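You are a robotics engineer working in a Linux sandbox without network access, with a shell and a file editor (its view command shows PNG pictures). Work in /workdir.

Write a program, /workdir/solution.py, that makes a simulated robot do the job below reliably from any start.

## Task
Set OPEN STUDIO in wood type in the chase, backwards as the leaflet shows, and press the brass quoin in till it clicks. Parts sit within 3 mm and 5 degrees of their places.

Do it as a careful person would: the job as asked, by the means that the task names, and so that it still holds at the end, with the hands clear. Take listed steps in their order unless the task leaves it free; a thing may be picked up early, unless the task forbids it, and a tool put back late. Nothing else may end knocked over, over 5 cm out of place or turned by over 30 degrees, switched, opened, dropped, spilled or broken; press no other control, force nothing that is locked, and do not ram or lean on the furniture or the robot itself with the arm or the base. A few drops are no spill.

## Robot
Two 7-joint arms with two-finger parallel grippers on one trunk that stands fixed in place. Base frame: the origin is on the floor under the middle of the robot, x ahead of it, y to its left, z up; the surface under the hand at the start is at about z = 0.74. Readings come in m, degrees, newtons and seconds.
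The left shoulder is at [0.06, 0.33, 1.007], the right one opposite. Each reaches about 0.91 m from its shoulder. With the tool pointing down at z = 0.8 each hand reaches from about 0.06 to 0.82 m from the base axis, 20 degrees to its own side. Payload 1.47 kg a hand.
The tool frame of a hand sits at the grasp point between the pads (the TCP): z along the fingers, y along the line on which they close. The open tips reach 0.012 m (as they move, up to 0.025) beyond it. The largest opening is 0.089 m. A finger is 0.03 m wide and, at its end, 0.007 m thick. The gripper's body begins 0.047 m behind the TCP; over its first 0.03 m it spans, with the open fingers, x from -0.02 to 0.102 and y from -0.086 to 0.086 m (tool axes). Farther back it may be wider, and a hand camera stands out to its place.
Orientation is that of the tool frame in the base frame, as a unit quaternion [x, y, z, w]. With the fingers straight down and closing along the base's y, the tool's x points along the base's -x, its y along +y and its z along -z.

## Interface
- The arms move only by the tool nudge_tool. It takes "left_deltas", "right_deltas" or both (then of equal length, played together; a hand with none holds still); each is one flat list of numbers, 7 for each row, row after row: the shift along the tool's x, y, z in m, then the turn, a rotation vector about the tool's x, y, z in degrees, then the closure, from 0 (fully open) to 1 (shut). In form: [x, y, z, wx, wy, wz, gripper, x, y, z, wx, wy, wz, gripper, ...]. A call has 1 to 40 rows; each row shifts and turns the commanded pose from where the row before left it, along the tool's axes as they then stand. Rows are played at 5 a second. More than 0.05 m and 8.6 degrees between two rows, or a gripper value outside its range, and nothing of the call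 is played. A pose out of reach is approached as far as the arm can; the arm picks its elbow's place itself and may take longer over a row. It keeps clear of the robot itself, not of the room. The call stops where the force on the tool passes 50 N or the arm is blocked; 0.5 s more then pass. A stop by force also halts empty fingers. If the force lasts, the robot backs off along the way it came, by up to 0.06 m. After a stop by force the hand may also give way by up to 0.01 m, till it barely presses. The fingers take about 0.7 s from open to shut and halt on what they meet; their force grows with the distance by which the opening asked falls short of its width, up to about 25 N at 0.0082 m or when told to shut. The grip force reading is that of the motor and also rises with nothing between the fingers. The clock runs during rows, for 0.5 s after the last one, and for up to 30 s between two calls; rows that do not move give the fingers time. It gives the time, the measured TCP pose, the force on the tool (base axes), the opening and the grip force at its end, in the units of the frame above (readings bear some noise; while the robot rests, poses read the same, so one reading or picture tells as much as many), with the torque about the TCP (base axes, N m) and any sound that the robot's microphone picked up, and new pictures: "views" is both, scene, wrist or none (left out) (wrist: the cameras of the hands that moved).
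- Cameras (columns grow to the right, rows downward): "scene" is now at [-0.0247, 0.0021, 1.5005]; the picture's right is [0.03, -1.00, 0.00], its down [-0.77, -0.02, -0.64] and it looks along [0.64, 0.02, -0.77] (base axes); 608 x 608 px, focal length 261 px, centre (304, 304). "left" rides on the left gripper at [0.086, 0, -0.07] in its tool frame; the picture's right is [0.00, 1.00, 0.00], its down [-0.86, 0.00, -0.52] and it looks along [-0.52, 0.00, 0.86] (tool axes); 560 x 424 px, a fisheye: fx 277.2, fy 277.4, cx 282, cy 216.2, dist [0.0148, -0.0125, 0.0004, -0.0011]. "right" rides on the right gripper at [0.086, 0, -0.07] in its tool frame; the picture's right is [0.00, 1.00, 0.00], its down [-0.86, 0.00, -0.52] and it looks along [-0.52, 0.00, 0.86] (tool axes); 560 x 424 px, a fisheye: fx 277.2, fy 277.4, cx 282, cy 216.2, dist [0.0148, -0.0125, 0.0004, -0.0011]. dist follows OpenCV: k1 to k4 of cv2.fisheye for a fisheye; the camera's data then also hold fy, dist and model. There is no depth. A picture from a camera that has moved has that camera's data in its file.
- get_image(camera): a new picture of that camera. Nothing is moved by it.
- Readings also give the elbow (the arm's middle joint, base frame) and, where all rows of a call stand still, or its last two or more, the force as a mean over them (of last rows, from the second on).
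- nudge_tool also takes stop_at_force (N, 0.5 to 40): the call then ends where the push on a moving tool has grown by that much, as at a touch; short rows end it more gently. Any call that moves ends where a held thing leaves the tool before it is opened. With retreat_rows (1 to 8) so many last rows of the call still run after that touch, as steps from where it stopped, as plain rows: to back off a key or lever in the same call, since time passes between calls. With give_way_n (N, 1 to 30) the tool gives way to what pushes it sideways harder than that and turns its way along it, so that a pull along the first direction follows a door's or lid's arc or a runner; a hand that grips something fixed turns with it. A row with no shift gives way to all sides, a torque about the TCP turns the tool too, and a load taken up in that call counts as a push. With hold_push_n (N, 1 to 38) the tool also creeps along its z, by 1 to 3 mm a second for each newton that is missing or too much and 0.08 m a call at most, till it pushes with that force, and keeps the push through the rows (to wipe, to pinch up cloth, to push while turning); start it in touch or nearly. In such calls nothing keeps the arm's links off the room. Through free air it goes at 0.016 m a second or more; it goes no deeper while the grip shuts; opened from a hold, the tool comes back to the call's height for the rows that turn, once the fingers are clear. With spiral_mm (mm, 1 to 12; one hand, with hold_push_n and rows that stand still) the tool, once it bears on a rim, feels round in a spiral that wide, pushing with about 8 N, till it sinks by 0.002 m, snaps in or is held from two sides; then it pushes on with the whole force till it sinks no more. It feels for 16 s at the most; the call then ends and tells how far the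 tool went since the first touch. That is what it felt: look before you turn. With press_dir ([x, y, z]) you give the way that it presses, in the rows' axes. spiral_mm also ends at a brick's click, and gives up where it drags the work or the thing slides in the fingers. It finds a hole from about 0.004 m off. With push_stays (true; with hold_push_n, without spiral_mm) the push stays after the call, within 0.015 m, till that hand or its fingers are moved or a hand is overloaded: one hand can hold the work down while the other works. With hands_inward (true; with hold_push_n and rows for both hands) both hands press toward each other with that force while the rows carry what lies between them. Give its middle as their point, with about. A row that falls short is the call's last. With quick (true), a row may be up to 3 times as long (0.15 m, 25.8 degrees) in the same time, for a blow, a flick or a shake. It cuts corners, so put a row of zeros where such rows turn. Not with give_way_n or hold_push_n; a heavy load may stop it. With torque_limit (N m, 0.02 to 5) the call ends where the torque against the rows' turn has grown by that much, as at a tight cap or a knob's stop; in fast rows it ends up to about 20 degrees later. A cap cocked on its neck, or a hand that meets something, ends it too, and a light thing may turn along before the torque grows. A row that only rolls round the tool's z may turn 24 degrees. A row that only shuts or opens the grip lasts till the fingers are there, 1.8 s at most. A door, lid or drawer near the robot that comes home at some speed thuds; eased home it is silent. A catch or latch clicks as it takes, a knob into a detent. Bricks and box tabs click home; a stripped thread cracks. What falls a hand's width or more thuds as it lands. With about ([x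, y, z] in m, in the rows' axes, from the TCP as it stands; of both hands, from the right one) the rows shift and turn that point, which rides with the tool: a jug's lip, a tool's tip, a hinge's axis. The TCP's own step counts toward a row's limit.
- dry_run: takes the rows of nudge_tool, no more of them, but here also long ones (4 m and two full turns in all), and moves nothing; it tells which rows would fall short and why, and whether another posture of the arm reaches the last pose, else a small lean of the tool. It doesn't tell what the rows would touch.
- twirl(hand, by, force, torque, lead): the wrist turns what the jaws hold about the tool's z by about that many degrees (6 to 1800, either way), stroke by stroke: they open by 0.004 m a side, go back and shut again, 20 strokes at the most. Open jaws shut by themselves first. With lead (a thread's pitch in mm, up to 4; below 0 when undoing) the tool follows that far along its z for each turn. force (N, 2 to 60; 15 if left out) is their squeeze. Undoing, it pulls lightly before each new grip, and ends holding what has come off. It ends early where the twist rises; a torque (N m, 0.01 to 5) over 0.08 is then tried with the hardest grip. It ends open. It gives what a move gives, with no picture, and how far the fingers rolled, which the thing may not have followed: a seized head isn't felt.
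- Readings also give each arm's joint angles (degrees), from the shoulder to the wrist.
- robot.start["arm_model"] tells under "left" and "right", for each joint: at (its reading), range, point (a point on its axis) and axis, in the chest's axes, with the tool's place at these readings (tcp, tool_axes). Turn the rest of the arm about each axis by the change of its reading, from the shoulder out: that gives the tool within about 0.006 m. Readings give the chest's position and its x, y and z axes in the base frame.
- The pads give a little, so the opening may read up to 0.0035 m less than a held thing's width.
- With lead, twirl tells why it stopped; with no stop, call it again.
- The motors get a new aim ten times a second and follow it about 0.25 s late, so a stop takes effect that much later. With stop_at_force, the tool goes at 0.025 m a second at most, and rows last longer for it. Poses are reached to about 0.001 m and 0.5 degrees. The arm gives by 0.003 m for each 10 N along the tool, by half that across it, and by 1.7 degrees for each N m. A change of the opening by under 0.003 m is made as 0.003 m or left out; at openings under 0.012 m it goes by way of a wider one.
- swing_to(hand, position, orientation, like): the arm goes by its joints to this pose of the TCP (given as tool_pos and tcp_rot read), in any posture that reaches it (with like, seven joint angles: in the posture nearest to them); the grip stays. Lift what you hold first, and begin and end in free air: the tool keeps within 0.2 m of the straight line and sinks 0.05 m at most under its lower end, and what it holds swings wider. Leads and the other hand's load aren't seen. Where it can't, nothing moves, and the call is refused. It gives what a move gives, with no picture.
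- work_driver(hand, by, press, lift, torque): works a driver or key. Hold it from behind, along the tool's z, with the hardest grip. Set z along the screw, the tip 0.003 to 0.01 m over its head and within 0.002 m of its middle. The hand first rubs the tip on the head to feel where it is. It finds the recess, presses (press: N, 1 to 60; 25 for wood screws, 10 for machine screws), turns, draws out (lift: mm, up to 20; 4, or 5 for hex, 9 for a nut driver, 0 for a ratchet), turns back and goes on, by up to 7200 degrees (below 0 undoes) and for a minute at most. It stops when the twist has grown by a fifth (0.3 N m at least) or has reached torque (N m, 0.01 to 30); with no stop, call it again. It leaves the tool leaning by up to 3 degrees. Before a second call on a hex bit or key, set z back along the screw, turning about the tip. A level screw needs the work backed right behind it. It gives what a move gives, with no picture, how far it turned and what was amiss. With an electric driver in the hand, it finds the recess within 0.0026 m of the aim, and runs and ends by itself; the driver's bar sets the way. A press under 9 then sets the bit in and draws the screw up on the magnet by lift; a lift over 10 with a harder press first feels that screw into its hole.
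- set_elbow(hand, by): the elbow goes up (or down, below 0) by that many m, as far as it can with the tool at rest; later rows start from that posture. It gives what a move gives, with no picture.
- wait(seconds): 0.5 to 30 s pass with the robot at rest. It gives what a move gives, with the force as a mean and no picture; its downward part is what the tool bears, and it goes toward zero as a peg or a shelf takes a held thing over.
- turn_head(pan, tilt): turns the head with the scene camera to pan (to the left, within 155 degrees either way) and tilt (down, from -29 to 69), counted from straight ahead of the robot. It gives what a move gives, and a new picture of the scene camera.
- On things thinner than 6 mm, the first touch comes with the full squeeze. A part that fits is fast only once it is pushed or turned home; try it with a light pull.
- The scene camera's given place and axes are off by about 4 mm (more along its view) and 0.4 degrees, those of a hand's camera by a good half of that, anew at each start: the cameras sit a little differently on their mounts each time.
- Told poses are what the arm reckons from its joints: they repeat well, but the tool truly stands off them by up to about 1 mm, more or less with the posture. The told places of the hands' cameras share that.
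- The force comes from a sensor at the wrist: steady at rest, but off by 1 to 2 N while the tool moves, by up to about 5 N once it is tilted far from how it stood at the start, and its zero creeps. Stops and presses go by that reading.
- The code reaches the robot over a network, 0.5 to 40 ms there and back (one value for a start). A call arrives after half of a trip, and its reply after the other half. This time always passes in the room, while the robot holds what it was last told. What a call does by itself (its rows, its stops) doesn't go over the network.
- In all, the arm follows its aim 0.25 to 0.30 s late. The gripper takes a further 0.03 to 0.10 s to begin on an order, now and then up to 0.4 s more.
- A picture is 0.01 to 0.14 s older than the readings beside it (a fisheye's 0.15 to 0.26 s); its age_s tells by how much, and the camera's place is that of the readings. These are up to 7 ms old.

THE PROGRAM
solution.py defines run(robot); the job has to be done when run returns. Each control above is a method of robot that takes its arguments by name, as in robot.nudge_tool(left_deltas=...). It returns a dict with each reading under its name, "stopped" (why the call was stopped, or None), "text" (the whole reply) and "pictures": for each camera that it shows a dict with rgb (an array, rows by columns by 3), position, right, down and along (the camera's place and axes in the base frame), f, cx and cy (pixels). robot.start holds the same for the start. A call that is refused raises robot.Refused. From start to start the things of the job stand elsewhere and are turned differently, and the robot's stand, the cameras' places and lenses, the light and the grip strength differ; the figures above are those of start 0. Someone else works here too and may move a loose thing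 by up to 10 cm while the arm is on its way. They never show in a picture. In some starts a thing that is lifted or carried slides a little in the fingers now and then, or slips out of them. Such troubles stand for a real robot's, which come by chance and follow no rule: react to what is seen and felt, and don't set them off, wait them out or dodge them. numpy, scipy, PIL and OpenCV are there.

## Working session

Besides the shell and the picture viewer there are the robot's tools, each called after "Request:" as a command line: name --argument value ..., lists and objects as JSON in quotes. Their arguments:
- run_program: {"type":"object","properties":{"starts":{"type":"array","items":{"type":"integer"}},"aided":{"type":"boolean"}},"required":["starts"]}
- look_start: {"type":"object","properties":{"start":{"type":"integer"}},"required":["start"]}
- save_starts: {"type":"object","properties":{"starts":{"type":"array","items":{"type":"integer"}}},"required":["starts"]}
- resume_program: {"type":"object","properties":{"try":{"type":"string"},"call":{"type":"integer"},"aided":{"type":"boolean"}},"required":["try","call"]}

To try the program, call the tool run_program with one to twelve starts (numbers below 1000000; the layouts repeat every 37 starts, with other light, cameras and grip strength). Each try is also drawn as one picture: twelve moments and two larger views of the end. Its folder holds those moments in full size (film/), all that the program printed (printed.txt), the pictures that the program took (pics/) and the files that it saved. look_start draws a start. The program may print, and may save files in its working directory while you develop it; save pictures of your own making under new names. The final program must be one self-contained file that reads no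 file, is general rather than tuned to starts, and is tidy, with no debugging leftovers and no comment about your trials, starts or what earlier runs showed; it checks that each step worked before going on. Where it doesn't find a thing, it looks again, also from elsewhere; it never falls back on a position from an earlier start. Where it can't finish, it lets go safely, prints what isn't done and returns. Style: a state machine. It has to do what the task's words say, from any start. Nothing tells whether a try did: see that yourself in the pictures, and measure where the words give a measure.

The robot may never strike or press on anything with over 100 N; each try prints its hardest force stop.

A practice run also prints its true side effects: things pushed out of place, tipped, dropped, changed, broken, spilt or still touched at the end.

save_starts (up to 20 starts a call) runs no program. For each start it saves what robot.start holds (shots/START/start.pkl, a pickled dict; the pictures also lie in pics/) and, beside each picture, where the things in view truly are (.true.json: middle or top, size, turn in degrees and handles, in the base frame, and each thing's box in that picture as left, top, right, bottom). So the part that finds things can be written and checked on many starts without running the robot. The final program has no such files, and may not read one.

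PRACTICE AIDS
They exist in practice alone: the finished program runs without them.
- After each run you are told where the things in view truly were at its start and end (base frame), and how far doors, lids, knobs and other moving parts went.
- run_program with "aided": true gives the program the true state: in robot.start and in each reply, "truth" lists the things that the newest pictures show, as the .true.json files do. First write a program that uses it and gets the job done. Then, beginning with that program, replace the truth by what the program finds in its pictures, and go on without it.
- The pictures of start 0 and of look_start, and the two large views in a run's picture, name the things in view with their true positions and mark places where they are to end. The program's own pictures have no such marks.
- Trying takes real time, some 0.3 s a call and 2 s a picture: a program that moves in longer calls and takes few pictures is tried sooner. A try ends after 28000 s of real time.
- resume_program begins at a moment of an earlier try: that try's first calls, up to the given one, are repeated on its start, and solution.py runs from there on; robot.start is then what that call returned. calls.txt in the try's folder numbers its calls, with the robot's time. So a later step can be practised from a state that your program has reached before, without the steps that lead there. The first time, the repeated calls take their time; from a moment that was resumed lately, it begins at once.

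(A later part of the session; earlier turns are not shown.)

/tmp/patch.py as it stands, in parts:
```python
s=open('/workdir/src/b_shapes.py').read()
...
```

```bash
cd /workdir; head -20 solution.py; cat build_final.py; grep -n "Rotation\|itertools" /tmp/lint.py; python3 -c "
import solution as s; print(s.copy, s.KDTree)"
```

```text
"""Set OPEN STUDIO in wood type in the chase and lock it with the quoin.

Lengths are in metres and angles in degrees unless a name says otherwise.
The chase's frame has x to the right as the compositor sees it, y toward the
head of the forme and z up; a part that is set has the same axes.
"""
import collections
import copy
import functools
import itertools
import re

import cv2
import numpy as np
from scipy.spatial import KDTree
from scipy.spatial.transform import Rotation

MM = 0.001
UP = np.array([0.0, 0.0, 1.0])

import glob,re,subprocess
text=''.join(open(f).read() for f in sorted(glob.glob('/workdir/src/[a-h]_*.py')))
lines=[l for l in text.split('\n') if not re.match(r'\s*dbg(_state)?\(',l) and not l.endswith('# dbg')]
text='\n'.join(lines).replace('dbg_robot(robot)','robot')
text=re.sub(r'\n{4,}','\n\n\n',text).rstrip('\n')+'\n'
assert 'dbg' not in text
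open('/workdir/solution.py','w').write(text)
compile(text,'solution.py','exec')
print(len(text.split('\n')),'lines; longest',max(map(len,text.split('\n'))))
for n,l in enumerate(text.split('\n'),1):
    if len(l)>120: print(n,len(l),l.strip()[:60])
4:glob={n.name for n in tree.body if isinstance(n,(ast.FunctionDef,ast.ClassDef))}|{t.id for n in tree.body if isinstance(n,ast.Assign) for x in n.targets for t in ast.walk(x) if isinstance(t,ast.Name)}|{'collections','functools','itertools','re','cv2','np','Rotation'}|set(dir(builtins))
```

Request:
run_program --starts '[63]'

```text
start 63: the program ran to its end; ended at 879 s after 344 calls; force stops 0; side effects: none; picture: runs/028_start63/film.png
truly, at the start (base frame, m): wooden spacer middle [0.67, 0.294, 0.761], turned -127.0 degrees; letter o type middle [0.511, -0.428, 0.764], turned 81.0 degrees; letter p type middle [0.47, 0.141, 0.752], turned -57.0 degrees; letter e type middle [0.72, -0.286, 0.764], turned 30.0 degrees; letter n type middle [0.79, 0.093, 0.764], turned 28.0 degrees; wooden spacer middle [0.439, -0.297, 0.749], turned 126.0 degrees; furniture stick middle [0.756, 0.211, 0.761], turned -102.0 degrees; letter s type middle [0.77, 0.024, 0.764], turned 156.0 degrees; letter t type middle [0.795, -0.209, 0.764], turned 111.0 degrees; letter u type middle [0.569, -0.228, 0.764], turned -44.0 degrees; letter d type middle [0.576, 0.148, 0.764], turned 15.0 degrees; letter i type middle [0.435, -0.231, 0.752], turned -144.0 degrees; letter o type middle [0.53, 0.229, 0.764], turned 93.0 degrees; furniture stick middle [0.748, -0.374, 0.761], turned -149.0 degrees; spring quoin middle [0.713, -0.047, 0.763], turned -50.0 degrees; iron chase middle [0.59, -0.07, 0.759], turned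 -90.0 degrees
truly, at the end (base frame, m): wooden spacer middle [0.636, -0.003, 0.765], turned 90.0 degrees; letter o type middle [0.636, -0.113, 0.768], turned -90.0 degrees; letter p type middle [0.636, -0.084, 0.768], turned -90.0 degrees; letter e type middle [0.636, -0.057, 0.768], turned -90.0 degrees; letter n type middle [0.636, -0.029, 0.768], turned -90.0 degrees; wooden spacer middle [0.636, -0.139, 0.765], turned -90.0 degrees; furniture stick middle [0.552, -0.07, 0.765], turned 90.0 degrees; letter s type middle [0.58, -0.136, 0.768], turned 90.0 degrees; letter t type middle [0.58, -0.11, 0.768], turned -90.0 degrees; letter u type middle [0.58, -0.082, 0.768], turned -90.0 degrees; letter d type middle [0.58, -0.052, 0.768], turned -90.0 degrees; letter i type middle [0.58, -0.03, 0.768], turned -90.0 degrees; letter o type middle [0.58, -0.008, 0.768], turned 90.0 degrees; furniture stick middle [0.608, -0.07, 0.765], turned 90.0 degrees; spring quoin middle [0.534, -0.07, 0.767], turned -90.0 degrees; watercolour block middle [0.53, -0.6, 0.748], turned -105.0 degrees
The forme is set and the quoin has clicked.
```

Request:
run_program --starts '[32,33,34,35,36]'

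```text
start 32: the program ran to its end; ended at 882 s after 351 calls; force stops 0; side effects: none; picture: runs/029_start32/film.png
truly, at the start (base frame, m): wooden spacer middle [0.448, 0.132, 0.749], turned -91.0 degrees; letter o type middle [0.658, -0.384, 0.764], turned -148.0 degrees; letter p type middle [0.678, 0.149, 0.764], turned 171.0 degrees; letter e type middle [0.537, -0.277, 0.764], turned 28.0 degrees; letter n type middle [0.594, 0.323, 0.764], turned 61.0 degrees; wooden spacer middle [0.461, -0.085, 0.749], turned -79.0 degrees; furniture stick middle [0.754, 0.13, 0.761], turned -78.0 degrees; letter s type middle [0.61, 0.23, 0.764], turned 131.0 degrees; letter t type middle [0.472, -0.158, 0.752], turned 160.0 degrees; letter u type middle [0.568, -0.175, 0.764], turned -8.0 degrees; letter d type middle [0.573, 0.118, 0.764], turned 9.0 degrees; letter i type middle [0.443, -0.27, 0.752], turned -141.0 degrees; letter o type middle [0.44, 0.278, 0.752], turned -47.0 degrees; furniture stick middle [0.744, -0.271, 0.761], turned -30.0 degrees; spring quoin middle [0.725, -0.093, 0.763], turned 159.0 degrees; iron chase middle [0.59, -0.02, 0.759], turned -90.0 degrees
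truly, at the end (base frame, m): wooden spacer middle [0.636, -0.089, 0.765], turned 90.0 degrees; letter o type middle [0.636, -0.063, 0.768], turned 90.0 degrees; letter p type middle [0.636, -0.034, 0.768], turned -90.0 degrees; letter e type middle [0.636, -0.007, 0.768], turned -90.0 degrees; letter n type middle [0.636, 0.021, 0.768], turned -90.0 degrees; wooden spacer middle [0.636, 0.048, 0.765], turned -90.0 degrees; furniture stick middle [0.552, -0.02, 0.765], turned 90.0 degrees; letter s type middle [0.58, -0.086, 0.768], turned 90.0 degrees; letter t type middle [0.58, -0.06, 0.768], turned -90.0 degrees; letter u type middle [0.58, -0.032, 0.768], turned -90.0 degrees; letter d type middle [0.58, -0.002, 0.768], turned -90.0 degrees; letter i type middle [0.58, 0.02, 0.768], turned -90.0 degrees; letter o type middle [0.58, 0.043, 0.768], turned 90.0 degrees; furniture stick middle [0.608, -0.02, 0.765], turned 90.0 degrees; spring quoin middle [0.534, -0.02, 0.767], turned -90.0 degrees; watercolour block middle [0.53, -0.55, 0.748], turned -105.0 degrees
On the way: the O slipped out of the fingers; the U slipped out of the fingers.
The forme is set and the quoin has clicked.

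start 33: the program ran to its end; ended at 888 s after 337 calls; force stops 0; side effects: none; picture: runs/029_start33/film.png
truly, at the start (base frame, m): wooden spacer middle [0.705, -0.018, 0.761], turned 142.0 degrees; letter o type middle [0.67, -0.226, 0.764], turned 164.0 degrees; letter p type middle [0.409, 0.048, 0.752], turned 52.0 degrees; letter e type middle [0.574, -0.409, 0.764], turned 44.0 degrees; letter n type middle [0.432, 0.185, 0.752], turned -177.0 degrees; wooden spacer middle [0.717, -0.385, 0.761], turned 67.0 degrees; furniture stick middle [0.64, 0.1, 0.761], turned -91.0 degrees; letter s type middle [0.493, 0.191, 0.764], turned -149.0 degrees; letter t type middle [0.488, -0.414, 0.764], turned 147.0 degrees; letter u type middle [0.386, -0.073, 0.752], turned -55.0 degrees; letter d type middle [0.407, 0.121, 0.752], turned 113.0 degrees; letter i type middle [0.598, -0.248, 0.764], turned 119.0 degrees; letter o type middle [0.589, 0.231, 0.764], turned 98.0 degrees; furniture stick middle [0.414, -0.308, 0.749], turned -90.0 degrees; spring quoin middle [0.708, 0.129, 0.763], turned 15.0 degrees; iron chase middle [0.54, -0.12, 0.759], turned -90.0 degrees
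truly, at the end (base frame, m): wooden spacer middle [0.586, -0.052, 0.765], turned -90.0 degrees; letter o type middle [0.586, -0.163, 0.768], turned 90.0 degrees; letter p type middle [0.586, -0.134, 0.768], turned -90.0 degrees; letter e type middle [0.586, -0.107, 0.768], turned -90.0 degrees; letter n type middle [0.586, -0.079, 0.768], turned -90.0 degrees; wooden spacer middle [0.586, -0.189, 0.765], turned -90.0 degrees; furniture stick middle [0.502, -0.12, 0.765], turned 90.0 degrees; letter s type middle [0.53, -0.186, 0.768], turned 90.0 degrees; letter t type middle [0.53, -0.16, 0.768], turned -90.0 degrees; letter u type middle [0.53, -0.132, 0.768], turned -90.0 degrees; letter d type middle [0.53, -0.102, 0.768], turned -90.0 degrees; letter i type middle [0.53, -0.08, 0.768], turned -90.0 degrees; letter o type middle [0.53, -0.058, 0.768], turned 90.0 degrees; furniture stick middle [0.558, -0.12, 0.765], turned 90.0 degrees; spring quoin middle [0.484, -0.12, 0.767], turned -90.0 degrees; watercolour block middle [0.48, -0.65, 0.748], turned -105.0 degrees
On the way: the P was missed.
The forme is set and the quoin has clicked.

start 34: the program ran to its end; ended at 862 s after 332 calls; force stops 0; side effects: none; picture: runs/029_start34/film.png
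truly, at the start (base frame, m): wooden spacer middle [0.569, 0.225, 0.761], turned 155.0 degrees; letter o type middle [0.416, -0.365, 0.752], turned 170.0 degrees; letter p type middle [0.708, -0.23, 0.764], turned -97.0 degrees; letter e type middle [0.706, -0.356, 0.764], turned 20.0 degrees; letter n type middle [0.48, 0.101, 0.764], turned 175.0 degrees; wooden spacer middle [0.687, -0.416, 0.761], turned -2.0 degrees; furniture stick middle [0.695, 0.054, 0.761], turned 24.0 degrees; letter s type middle [0.389, 0.084, 0.752], turned 122.0 degrees; letter t type middle [0.68, -0.172, 0.764], turned 95.0 degrees; letter u type middle [0.723, -0.113, 0.764], turned 121.0 degrees; letter d type middle [0.538, 0.073, 0.764], turned 92.0 degrees; letter i type middle [0.526, -0.407, 0.764], turned -101.0 degrees; letter o type middle [0.398, -0.068, 0.752], turned 99.0 degrees; furniture stick middle [0.599, -0.492, 0.761], turned 159.0 degrees; spring quoin middle [0.661, 0.173, 0.763], turned 90.0 degrees; iron chase middle [0.54, -0.12, 0.759], turned -90.0 degrees
truly, at the end (base frame, m): wooden spacer middle [0.586, -0.053, 0.765], turned -90.0 degrees; letter o type middle [0.53, -0.058, 0.768], turned -90.0 degrees; letter p type middle [0.586, -0.134, 0.768], turned -90.0 degrees; letter e type middle [0.586, -0.107, 0.768], turned -90.0 degrees; letter n type middle [0.586, -0.079, 0.768], turned -90.0 degrees; wooden spacer middle [0.586, -0.189, 0.765], turned -90.0 degrees; furniture stick middle [0.502, -0.12, 0.765], turned -90.0 degrees; letter s type middle [0.53, -0.186, 0.768], turned -90.0 degrees; letter t type middle [0.53, -0.16, 0.768], turned -90.0 degrees; letter u type middle [0.53, -0.132, 0.768], turned -90.0 degrees; letter d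 type middle [0.53, -0.102, 0.768], turned -90.0 degrees; letter i type middle [0.53, -0.08, 0.768], turned 90.0 degrees; letter o type middle [0.586, -0.163, 0.768], turned -90.0 degrees; furniture stick middle [0.558, -0.12, 0.765], turned -90.0 degrees; spring quoin middle [0.484, -0.12, 0.767], turned -90.0 degrees; watercolour block middle [0.48, -0.65, 0.748], turned -105.0 degrees
On the way: the spacer was not where it had been seen.
The forme is set and the quoin has clicked.

start 35: the program ran to its end; ended at 1029 s after 390 calls; force stops 0; side effects: none; picture: runs/029_start35/film.png
truly, at the start (base frame, m): wooden spacer middle [0.755, 0.353, 0.761], turned 172.0 degrees; letter o type middle [0.785, -0.217, 0.764], turned -163.0 degrees; letter p type middle [0.655, 0.319, 0.764], turned -161.0 degrees; letter e type middle [0.64, -0.258, 0.764], turned -87.0 degrees; letter n type middle [0.544, 0.214, 0.76], turned -91.0 degrees; wooden spacer middle [0.486, -0.073, 0.749], turned 29.0 degrees; furniture stick middle [0.485, 0.195, 0.749], turned -108.0 degrees; letter s type middle [0.824, 0.203, 0.764], turned -177.0 degrees; letter t type middle [0.768, -0.308, 0.764], turned 33.0 degrees; letter u type middle [0.569, -0.228, 0.764], turned -168.0 degrees; letter d type middle [0.506, 0.382, 0.752], turned -147.0 degrees; letter i type middle [0.701, -0.343, 0.764], turned -68.0 degrees; letter o type middle [0.748, 0.263, 0.764], turned -117.0 degrees; furniture stick middle [0.59, -0.368, 0.761], turned 27.0 degrees; spring quoin middle [0.802, -0.14, 0.763], turned -48.0 degrees; iron chase middle [0.64, 0.03, 0.759], turned -90.0 degrees
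truly, at the end (base frame, m): wooden spacer middle [0.686, 0.097, 0.765], turned -90.0 degrees; letter o type middle [0.686, -0.014, 0.768], turned -90.0 degrees; letter p type middle [0.686, 0.016, 0.768], turned -90.0 degrees; letter e type middle [0.686, 0.043, 0.768], turned -90.0 degrees; letter n type middle [0.686, 0.071, 0.768], turned -90.0 degrees; wooden spacer middle [0.686, -0.039, 0.765], turned -90.0 degrees; furniture stick middle [0.658, 0.029, 0.765], turned 90.0 degrees; letter s type middle [0.63, -0.036, 0.768], turned 90.0 degrees; letter t type middle [0.63, -0.01, 0.768], turned -90.0 degrees; letter u type middle [0.63, 0.018, 0.768], turned -90.0 degrees; letter d type middle [0.63, 0.048, 0.768], turned -90.0 degrees; letter i type middle [0.63, 0.07, 0.768], turned 90.0 degrees; letter o type middle [0.63, 0.092, 0.768], turned 90.0 degrees; furniture stick middle [0.602, 0.031, 0.765], turned -90.0 degrees; spring quoin middle [0.584, 0.03, 0.767], turned 90.0 degrees; watercolour block middle [0.58, -0.5, 0.748], turned -105.0 degrees
On the way: the S was not where it had been seen.
The forme is set and the quoin has clicked.

start 36: the program ran to its end; ended at 1033 s after 382 calls; force stops 0; side effects: none; picture: runs/029_start36/film.png
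truly, at the start (base frame, m): wooden spacer middle [0.387, 0.142, 0.749], turned 16.0 degrees; letter o type middle [0.416, -0.041, 0.752], turned 62.0 degrees; letter p type middle [0.588, 0.247, 0.764], turned -108.0 degrees; letter e type middle [0.736, -0.269, 0.764], turned 50.0 degrees; letter n type middle [0.508, 0.219, 0.764], turned 146.0 degrees; wooden spacer middle [0.662, -0.176, 0.761], turned -54.0 degrees; furniture stick middle [0.664, 0.264, 0.761], turned -80.0 degrees; letter s type middle [0.556, 0.303, 0.764], turned 178.0 degrees; letter t type middle [0.436, -0.411, 0.758], turned 105.0 degrees; letter u type middle [0.544, -0.203, 0.764], turned 159.0 degrees; letter d type middle [0.442, 0.288, 0.76], turned 43.0 degrees; letter i type middle [0.543, -0.406, 0.764], turned 52.0 degrees; letter o type middle [0.431, 0.219, 0.758], turned -68.0 degrees; furniture stick middle [0.622, -0.441, 0.761], turned 84.0 degrees; spring quoin middle [0.704, 0.144, 0.763], turned 162.0 degrees; iron chase middle [0.54, -0.07, 0.759], turned -90.0 degrees
truly, at the end (base frame, m): wooden spacer middle [0.586, -0.139, 0.765], turned -90.0 degrees; letter o type middle [0.586, -0.113, 0.768], turned -90.0 degrees; letter p type middle [0.586, -0.084, 0.768], turned -90.0 degrees; letter e type middle [0.586, -0.057, 0.768], turned -90.0 degrees; letter n type middle [0.586, -0.029, 0.768], turned -90.0 degrees; wooden spacer middle [0.586, -0.002, 0.765], turned 90.0 degrees; furniture stick middle [0.502, -0.07, 0.765], turned 90.0 degrees; letter s type middle [0.53, -0.136, 0.768], turned 90.0 degrees; letter t type middle [0.53, -0.11, 0.768], turned -90.0 degrees; letter u type middle [0.53, -0.082, 0.768], turned -90.0 degrees; letter d type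 middle [0.53, -0.052, 0.768], turned -90.0 degrees; letter i type middle [0.53, -0.03, 0.768], turned 90.0 degrees; letter o type middle [0.53, -0.007, 0.768], turned -90.0 degrees; furniture stick middle [0.558, -0.07, 0.765], turned 90.0 degrees; spring quoin middle [0.484, -0.07, 0.767], turned 90.0 degrees; watercolour block middle [0.48, -0.6, 0.748], turned -105.0 degrees
On the way: the stick slipped out of the fingers; the stick slipped out of the fingers; the quoin slipped out of the fingers.
The forme is set and the quoin has clicked.
```

Request:
run_program --starts '[2001,3017,4005,5010,6022]'

```text
start 2001: the program ran to its end; ended at 877 s after 324 calls; force stops 0; side effects: none; picture: runs/030_start2001/film.png
truly, at the start (base frame, m): wooden spacer middle [0.517, 0.178, 0.761], turned -130.0 degrees; letter o type middle [0.716, -0.261, 0.764], turned 73.0 degrees; letter p type middle [0.55, 0.326, 0.764], turned 157.0 degrees; letter e type middle [0.73, -0.176, 0.764], turned -7.0 degrees; letter n type middle [0.413, 0.094, 0.752], turned -90.0 degrees; wooden spacer middle [0.526, -0.38, 0.761], turned 32.0 degrees; furniture stick middle [0.694, 0.195, 0.761], turned 94.0 degrees; letter s type middle [0.64, 0.165, 0.764], turned -100.0 degrees; letter t type middle [0.689, -0.111, 0.764], turned -91.0 degrees; letter u type middle [0.523, -0.459, 0.764], turned 35.0 degrees; letter d type middle [0.421, 0.181, 0.752], turned 125.0 degrees; letter i type middle [0.418, -0.227, 0.752], turned 112.0 degrees; letter o type middle [0.726, -0.025, 0.764], turned 151.0 degrees; furniture stick middle [0.406, -0.364, 0.756], turned 154.0 degrees; spring quoin middle [0.641, 0.099, 0.763], turned 55.0 degrees; iron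 chase middle [0.54, -0.07, 0.759], turned -90.0 degrees
truly, at the end (base frame, m): wooden spacer middle [0.586, -0.002, 0.765], turned -90.0 degrees; letter o type middle [0.53, -0.007, 0.768], turned -90.0 degrees; letter p type middle [0.586, -0.084, 0.768], turned -90.0 degrees; letter e type middle [0.586, -0.057, 0.768], turned -90.0 degrees; letter n type middle [0.586, -0.029, 0.768], turned 90.0 degrees; wooden spacer middle [0.586, -0.139, 0.765], turned -90.0 degrees; furniture stick middle [0.558, -0.07, 0.765], turned -90.0 degrees; letter s type middle [0.53, -0.136, 0.768], turned 90.0 degrees; letter t type middle [0.53, -0.11, 0.768], turned -90.0 degrees; letter u type middle [0.53, -0.082, 0.768], turned -90.0 degrees; letter d type middle [0.53, -0.052, 0.768], turned -90.0 degrees; letter i type middle [0.53, -0.03, 0.768], turned 90.0 degrees; letter o type middle [0.586, -0.113, 0.768], turned 90.0 degrees; furniture stick middle [0.502, -0.071, 0.765], turned -90.0 degrees; spring quoin middle [0.484, -0.07, 0.767], turned -90.0 degrees; watercolour block middle [0.48, -0.6, 0.748], turned -105.0 degrees
On the way: the N was missed.
The forme is set and the quoin has clicked.

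start 3017: the program ran to its end; ended at 973 s after 361 calls; force stops 0; side effects: none; picture: runs/030_start3017/film.png
truly, at the start (base frame, m): wooden spacer middle [0.394, 0.146, 0.749], turned 61.0 degrees; letter o type middle [0.482, -0.511, 0.764], turned -166.0 degrees; letter p type middle [0.413, -0.114, 0.752], turned -164.0 degrees; letter e type middle [0.629, -0.483, 0.764], turned -38.0 degrees; letter n type middle [0.456, 0.144, 0.764], turned 155.0 degrees; wooden spacer middle [0.736, -0.253, 0.761], turned 104.0 degrees; furniture stick middle [0.632, 0.22, 0.761], turned -167.0 degrees; letter s type middle [0.714, 0.121, 0.764], turned -114.0 degrees; letter t type middle [0.385, -0.35, 0.752], turned 75.0 degrees; letter u type middle [0.695, -0.038, 0.764], turned 49.0 degrees; letter d type middle [0.625, 0.151, 0.764], turned 3.0 degrees; letter i type middle [0.585, -0.377, 0.764], turned 100.0 degrees; letter o type middle [0.442, 0.247, 0.76], turned 61.0 degrees; furniture stick middle [0.698, -0.375, 0.761], turned 13.0 degrees; spring quoin middle [0.572, -0.274, 0.763], turned 129.0 degrees; iron chase middle [0.54, -0.12, 0.759], turned -90.0 degrees
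truly, at the end (base frame, m): wooden spacer middle [0.586, -0.189, 0.765], turned -90.0 degrees; letter o type middle [0.586, -0.163, 0.768], turned 90.0 degrees; letter p type middle [0.586, -0.134, 0.768], turned -90.0 degrees; letter e type middle [0.586, -0.107, 0.768], turned -90.0 degrees; letter n type middle [0.586, -0.079, 0.768], turned 90.0 degrees; wooden spacer middle [0.586, -0.052, 0.765], turned -90.0 degrees; furniture stick middle [0.502, -0.12, 0.765], turned 90.0 degrees; letter s type middle [0.53, -0.186, 0.768], turned 90.0 degrees; letter t type middle [0.53, -0.16, 0.768], turned -90.0 degrees; letter u type middle [0.53, -0.132, 0.768], turned -90.0 degrees; letter d type middle [0.53, -0.102, 0.768], turned -90.0 degrees; letter i type middle [0.53, -0.08, 0.768], turned -90.0 degrees; letter o type middle [0.53, -0.058, 0.768], turned 90.0 degrees; furniture stick middle [0.558, -0.12, 0.765], turned -90.0 degrees; spring quoin middle [0.484, -0.12, 0.767], turned -90.0 degrees; watercolour block middle [0.48, -0.65, 0.748], turned -105.0 degrees
On the way: the stick slipped out of the fingers.
The forme is set and the quoin has clicked.

start 4005: the program ran to its end; ended at 955 s after 352 calls; force stops 0; side effects: none; picture: runs/030_start4005/film.png
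truly, at the start (base frame, m): wooden spacer middle [0.633, 0.253, 0.761], turned 63.0 degrees; letter o type middle [0.558, -0.518, 0.764], turned 14.0 degrees; letter p type middle [0.697, -0.086, 0.764], turned -48.0 degrees; letter e type middle [0.47, -0.319, 0.764], turned -98.0 degrees; letter n type middle [0.424, -0.022, 0.752], turned 89.0 degrees; wooden spacer middle [0.724, -0.153, 0.761], turned 16.0 degrees; furniture stick middle [0.473, 0.262, 0.761], turned -155.0 degrees; letter s type middle [0.445, 0.067, 0.76], turned -85.0 degrees; letter t type middle [0.391, -0.352, 0.752], turned 26.0 degrees; letter u type middle [0.7, -0.376, 0.764], turned -19.0 degrees; letter d type middle [0.687, 0.15, 0.764], turned -36.0 degrees; letter i type middle [0.504, -0.505, 0.764], turned 97.0 degrees; letter o type middle [0.39, 0.134, 0.752], turned -49.0 degrees; furniture stick middle [0.643, -0.278, 0.761], turned 28.0 degrees; spring quoin middle [0.48, -0.377, 0.763], turned -97.0 degrees; iron chase middle [0.54, -0.12, 0.759], turned -90.0 degrees
truly, at the end (base frame, m): wooden spacer middle [0.586, -0.189, 0.765], turned -90.0 degrees; letter o type middle [0.586, -0.163, 0.768], turned -90.0 degrees; letter p type middle [0.586, -0.134, 0.768], turned -90.0 degrees; letter e type middle [0.586, -0.107, 0.768], turned -90.0 degrees; letter n type middle [0.586, -0.079, 0.768], turned -90.0 degrees; wooden spacer middle [0.586, -0.052, 0.765], turned 90.0 degrees; furniture stick middle [0.502, -0.12, 0.765], turned 90.0 degrees; letter s type middle [0.53, -0.186, 0.768], turned 90.0 degrees; letter t type middle [0.53, -0.16, 0.768], turned -90.0 degrees; letter u type middle [0.53, -0.132, 0.768], turned -90.0 degrees; letter d type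 middle [0.53, -0.102, 0.768], turned -90.0 degrees; letter i type middle [0.53, -0.08, 0.768], turned 90.0 degrees; letter o type middle [0.53, -0.057, 0.768], turned 90.0 degrees; furniture stick middle [0.558, -0.119, 0.765], turned -90.0 degrees; spring quoin middle [0.484, -0.12, 0.767], turned 90.0 degrees; watercolour block middle [0.48, -0.65, 0.748], turned -105.0 degrees
On the way: the spacer was missed; the T slipped out of the fingers.
The forme is set and the quoin has clicked.

start 5010: the program ran to its end; ended at 947 s after 360 calls; force stops 0; side effects: none; picture: runs/030_start5010/film.png
truly, at the start (base frame, m): wooden spacer middle [0.563, 0.277, 0.761], turned 17.0 degrees; letter o type middle [0.7, -0.268, 0.764], turned -4.0 degrees; letter p type middle [0.405, -0.009, 0.752], turned 15.0 degrees; letter e type middle [0.549, -0.37, 0.764], turned 153.0 degrees; letter n type middle [0.412, 0.095, 0.752], turned -178.0 degrees; wooden spacer middle [0.674, -0.19, 0.761], turned -145.0 degrees; furniture stick middle [0.689, 0.117, 0.761], turned -168.0 degrees; letter s type middle [0.711, 0.048, 0.764], turned -2.0 degrees; letter t type middle [0.727, -0.347, 0.764], turned -167.0 degrees; letter u type middle [0.443, -0.331, 0.76], turned -68.0 degrees; letter d type middle [0.621, 0.048, 0.764], turned -38.0 degrees; letter i type middle [0.443, -0.506, 0.759], turned -121.0 degrees; letter o type middle [0.408, 0.196, 0.752], turned 170.0 degrees; furniture stick middle [0.573, -0.493, 0.761], turned 27.0 degrees; spring quoin middle [0.418, -0.174, 0.751], turned -131.0 degrees; iron chase middle [0.54, -0.12, 0.759], turned -90.0 degrees
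truly, at the end (base frame, m): wooden spacer middle [0.586, -0.053, 0.765], turned 90.0 degrees; letter o type middle [0.53, -0.058, 0.768], turned -90.0 degrees; letter p type middle [0.586, -0.134, 0.768], turned -90.0 degrees; letter e type middle [0.586, -0.108, 0.768], turned -90.0 degrees; letter n type middle [0.586, -0.079, 0.768], turned -90.0 degrees; wooden spacer middle [0.586, -0.189, 0.765], turned 90.0 degrees; furniture stick middle [0.502, -0.12, 0.765], turned 90.0 degrees; letter s type middle [0.53, -0.187, 0.768], turned -90.0 degrees; letter t type middle [0.53, -0.16, 0.768], turned -90.0 degrees; letter u type middle [0.53, -0.132, 0.768], turned -90.0 degrees; letter d type middle [0.53, -0.103, 0.768], turned -90.0 degrees; letter i type middle [0.53, -0.081, 0.768], turned -90.0 degrees; letter o type middle [0.586, -0.164, 0.768], turned 90.0 degrees; furniture stick middle [0.558, -0.121, 0.765], turned -90.0 degrees; spring quoin middle [0.484, -0.12, 0.767], turned 90.0 degrees; watercolour block middle [0.48, -0.65, 0.748], turned -105.0 degrees
On the way: the N slipped out of the fingers.
The forme is set and the quoin has clicked.

start 6022: the program ran to its end; ended at 856 s after 325 calls; force stops 0; side effects: none; picture: runs/030_start6022/film.png
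truly, at the start (base frame, m): wooden spacer middle [0.726, 0.235, 0.761], turned -178.0 degrees; letter o type middle [0.749, -0.348, 0.764], turned 34.0 degrees; letter p type middle [0.547, 0.073, 0.764], turned -60.0 degrees; letter e type middle [0.523, -0.283, 0.764], turned 100.0 degrees; letter n type middle [0.446, 0.005, 0.752], turned -47.0 degrees; wooden spacer middle [0.626, -0.411, 0.761], turned -106.0 degrees; furniture stick middle [0.67, 0.309, 0.761], turned 97.0 degrees; letter s type middle [0.625, 0.178, 0.764], turned -113.0 degrees; letter t type middle [0.444, -0.372, 0.752], turned 60.0 degrees; letter u type middle [0.771, -0.092, 0.764], turned 10.0 degrees; letter d type middle [0.466, -0.076, 0.752], turned -86.0 degrees; letter i type middle [0.487, -0.427, 0.758], turned -120.0 degrees; letter o type middle [0.746, 0.059, 0.764], turned -39.0 degrees; furniture stick middle [0.716, -0.223, 0.761], turned 170.0 degrees; spring quoin middle [0.448, -0.221, 0.751], turned 176.0 degrees; iron chase middle [0.59, -0.07, 0.759], turned -90.0 degrees
truly, at the end (base frame, m): wooden spacer middle [0.636, -0.002, 0.765], turned 90.0 degrees; letter o type middle [0.636, -0.113, 0.768], turned -90.0 degrees; letter p type middle [0.636, -0.084, 0.768], turned -90.0 degrees; letter e type middle [0.636, -0.057, 0.768], turned -90.0 degrees; letter n type middle [0.636, -0.029, 0.768], turned 90.0 degrees; wooden spacer middle [0.636, -0.139, 0.765], turned 90.0 degrees; furniture stick middle [0.608, -0.07, 0.765], turned -90.0 degrees; letter s type middle [0.58, -0.136, 0.768], turned -90.0 degrees; letter t type middle [0.58, -0.11, 0.768], turned -90.0 degrees; letter u type middle [0.58, -0.082, 0.768], turned -90.0 degrees; letter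 d type middle [0.58, -0.052, 0.768], turned -90.0 degrees; letter i type middle [0.58, -0.03, 0.768], turned 90.0 degrees; letter o type middle [0.58, -0.008, 0.768], turned -90.0 degrees; furniture stick middle [0.552, -0.07, 0.765], turned 90.0 degrees; spring quoin middle [0.534, -0.07, 0.767], turned -90.0 degrees; watercolour block middle [0.53, -0.6, 0.748], turned -105.0 degrees
The forme is set and the quoin has clicked.
```

```bash
cd /workdir; cmp solution.py runs/030_start6022/solution.py && cmp solution.py runs/029_start32/solution.py && echo same; grep -n -i -E "open\(|pickle|truth|dbg|trial|earlier run|start [0-9]|imread|np\.load" solution.py; grep -n "print(" solution.py; f=$(ls runs/030_start6022/pics/*.png | sort -V | tail -1); python3 -c "
import cv2,numpy as np
a=cv2.imread('runs/030_start6022/film.png')[600:]; b=cv2.imread('$f'); b=cv2.resize(b,(528,400))
cv2.imwrite('/tmp/o.png',np.hstack([a[:400],b]))"
```

```text
same
1684:            print(f'On the way: {"; ".join(self.mishaps)}.')
1685:        print(self.report())
```

View /tmp/o.png

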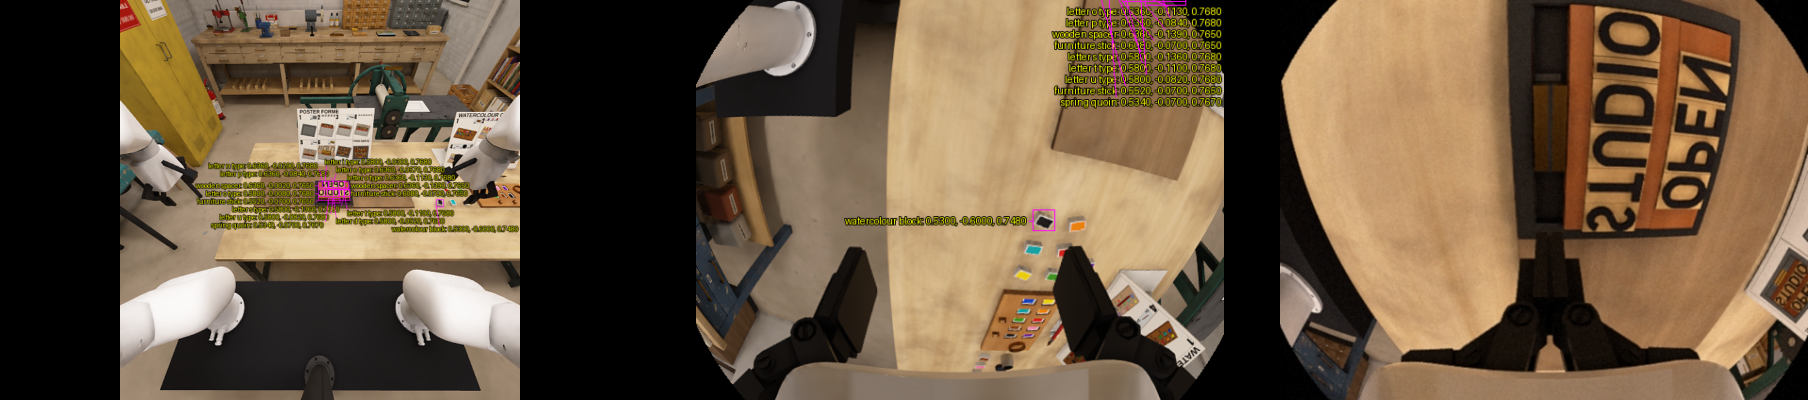

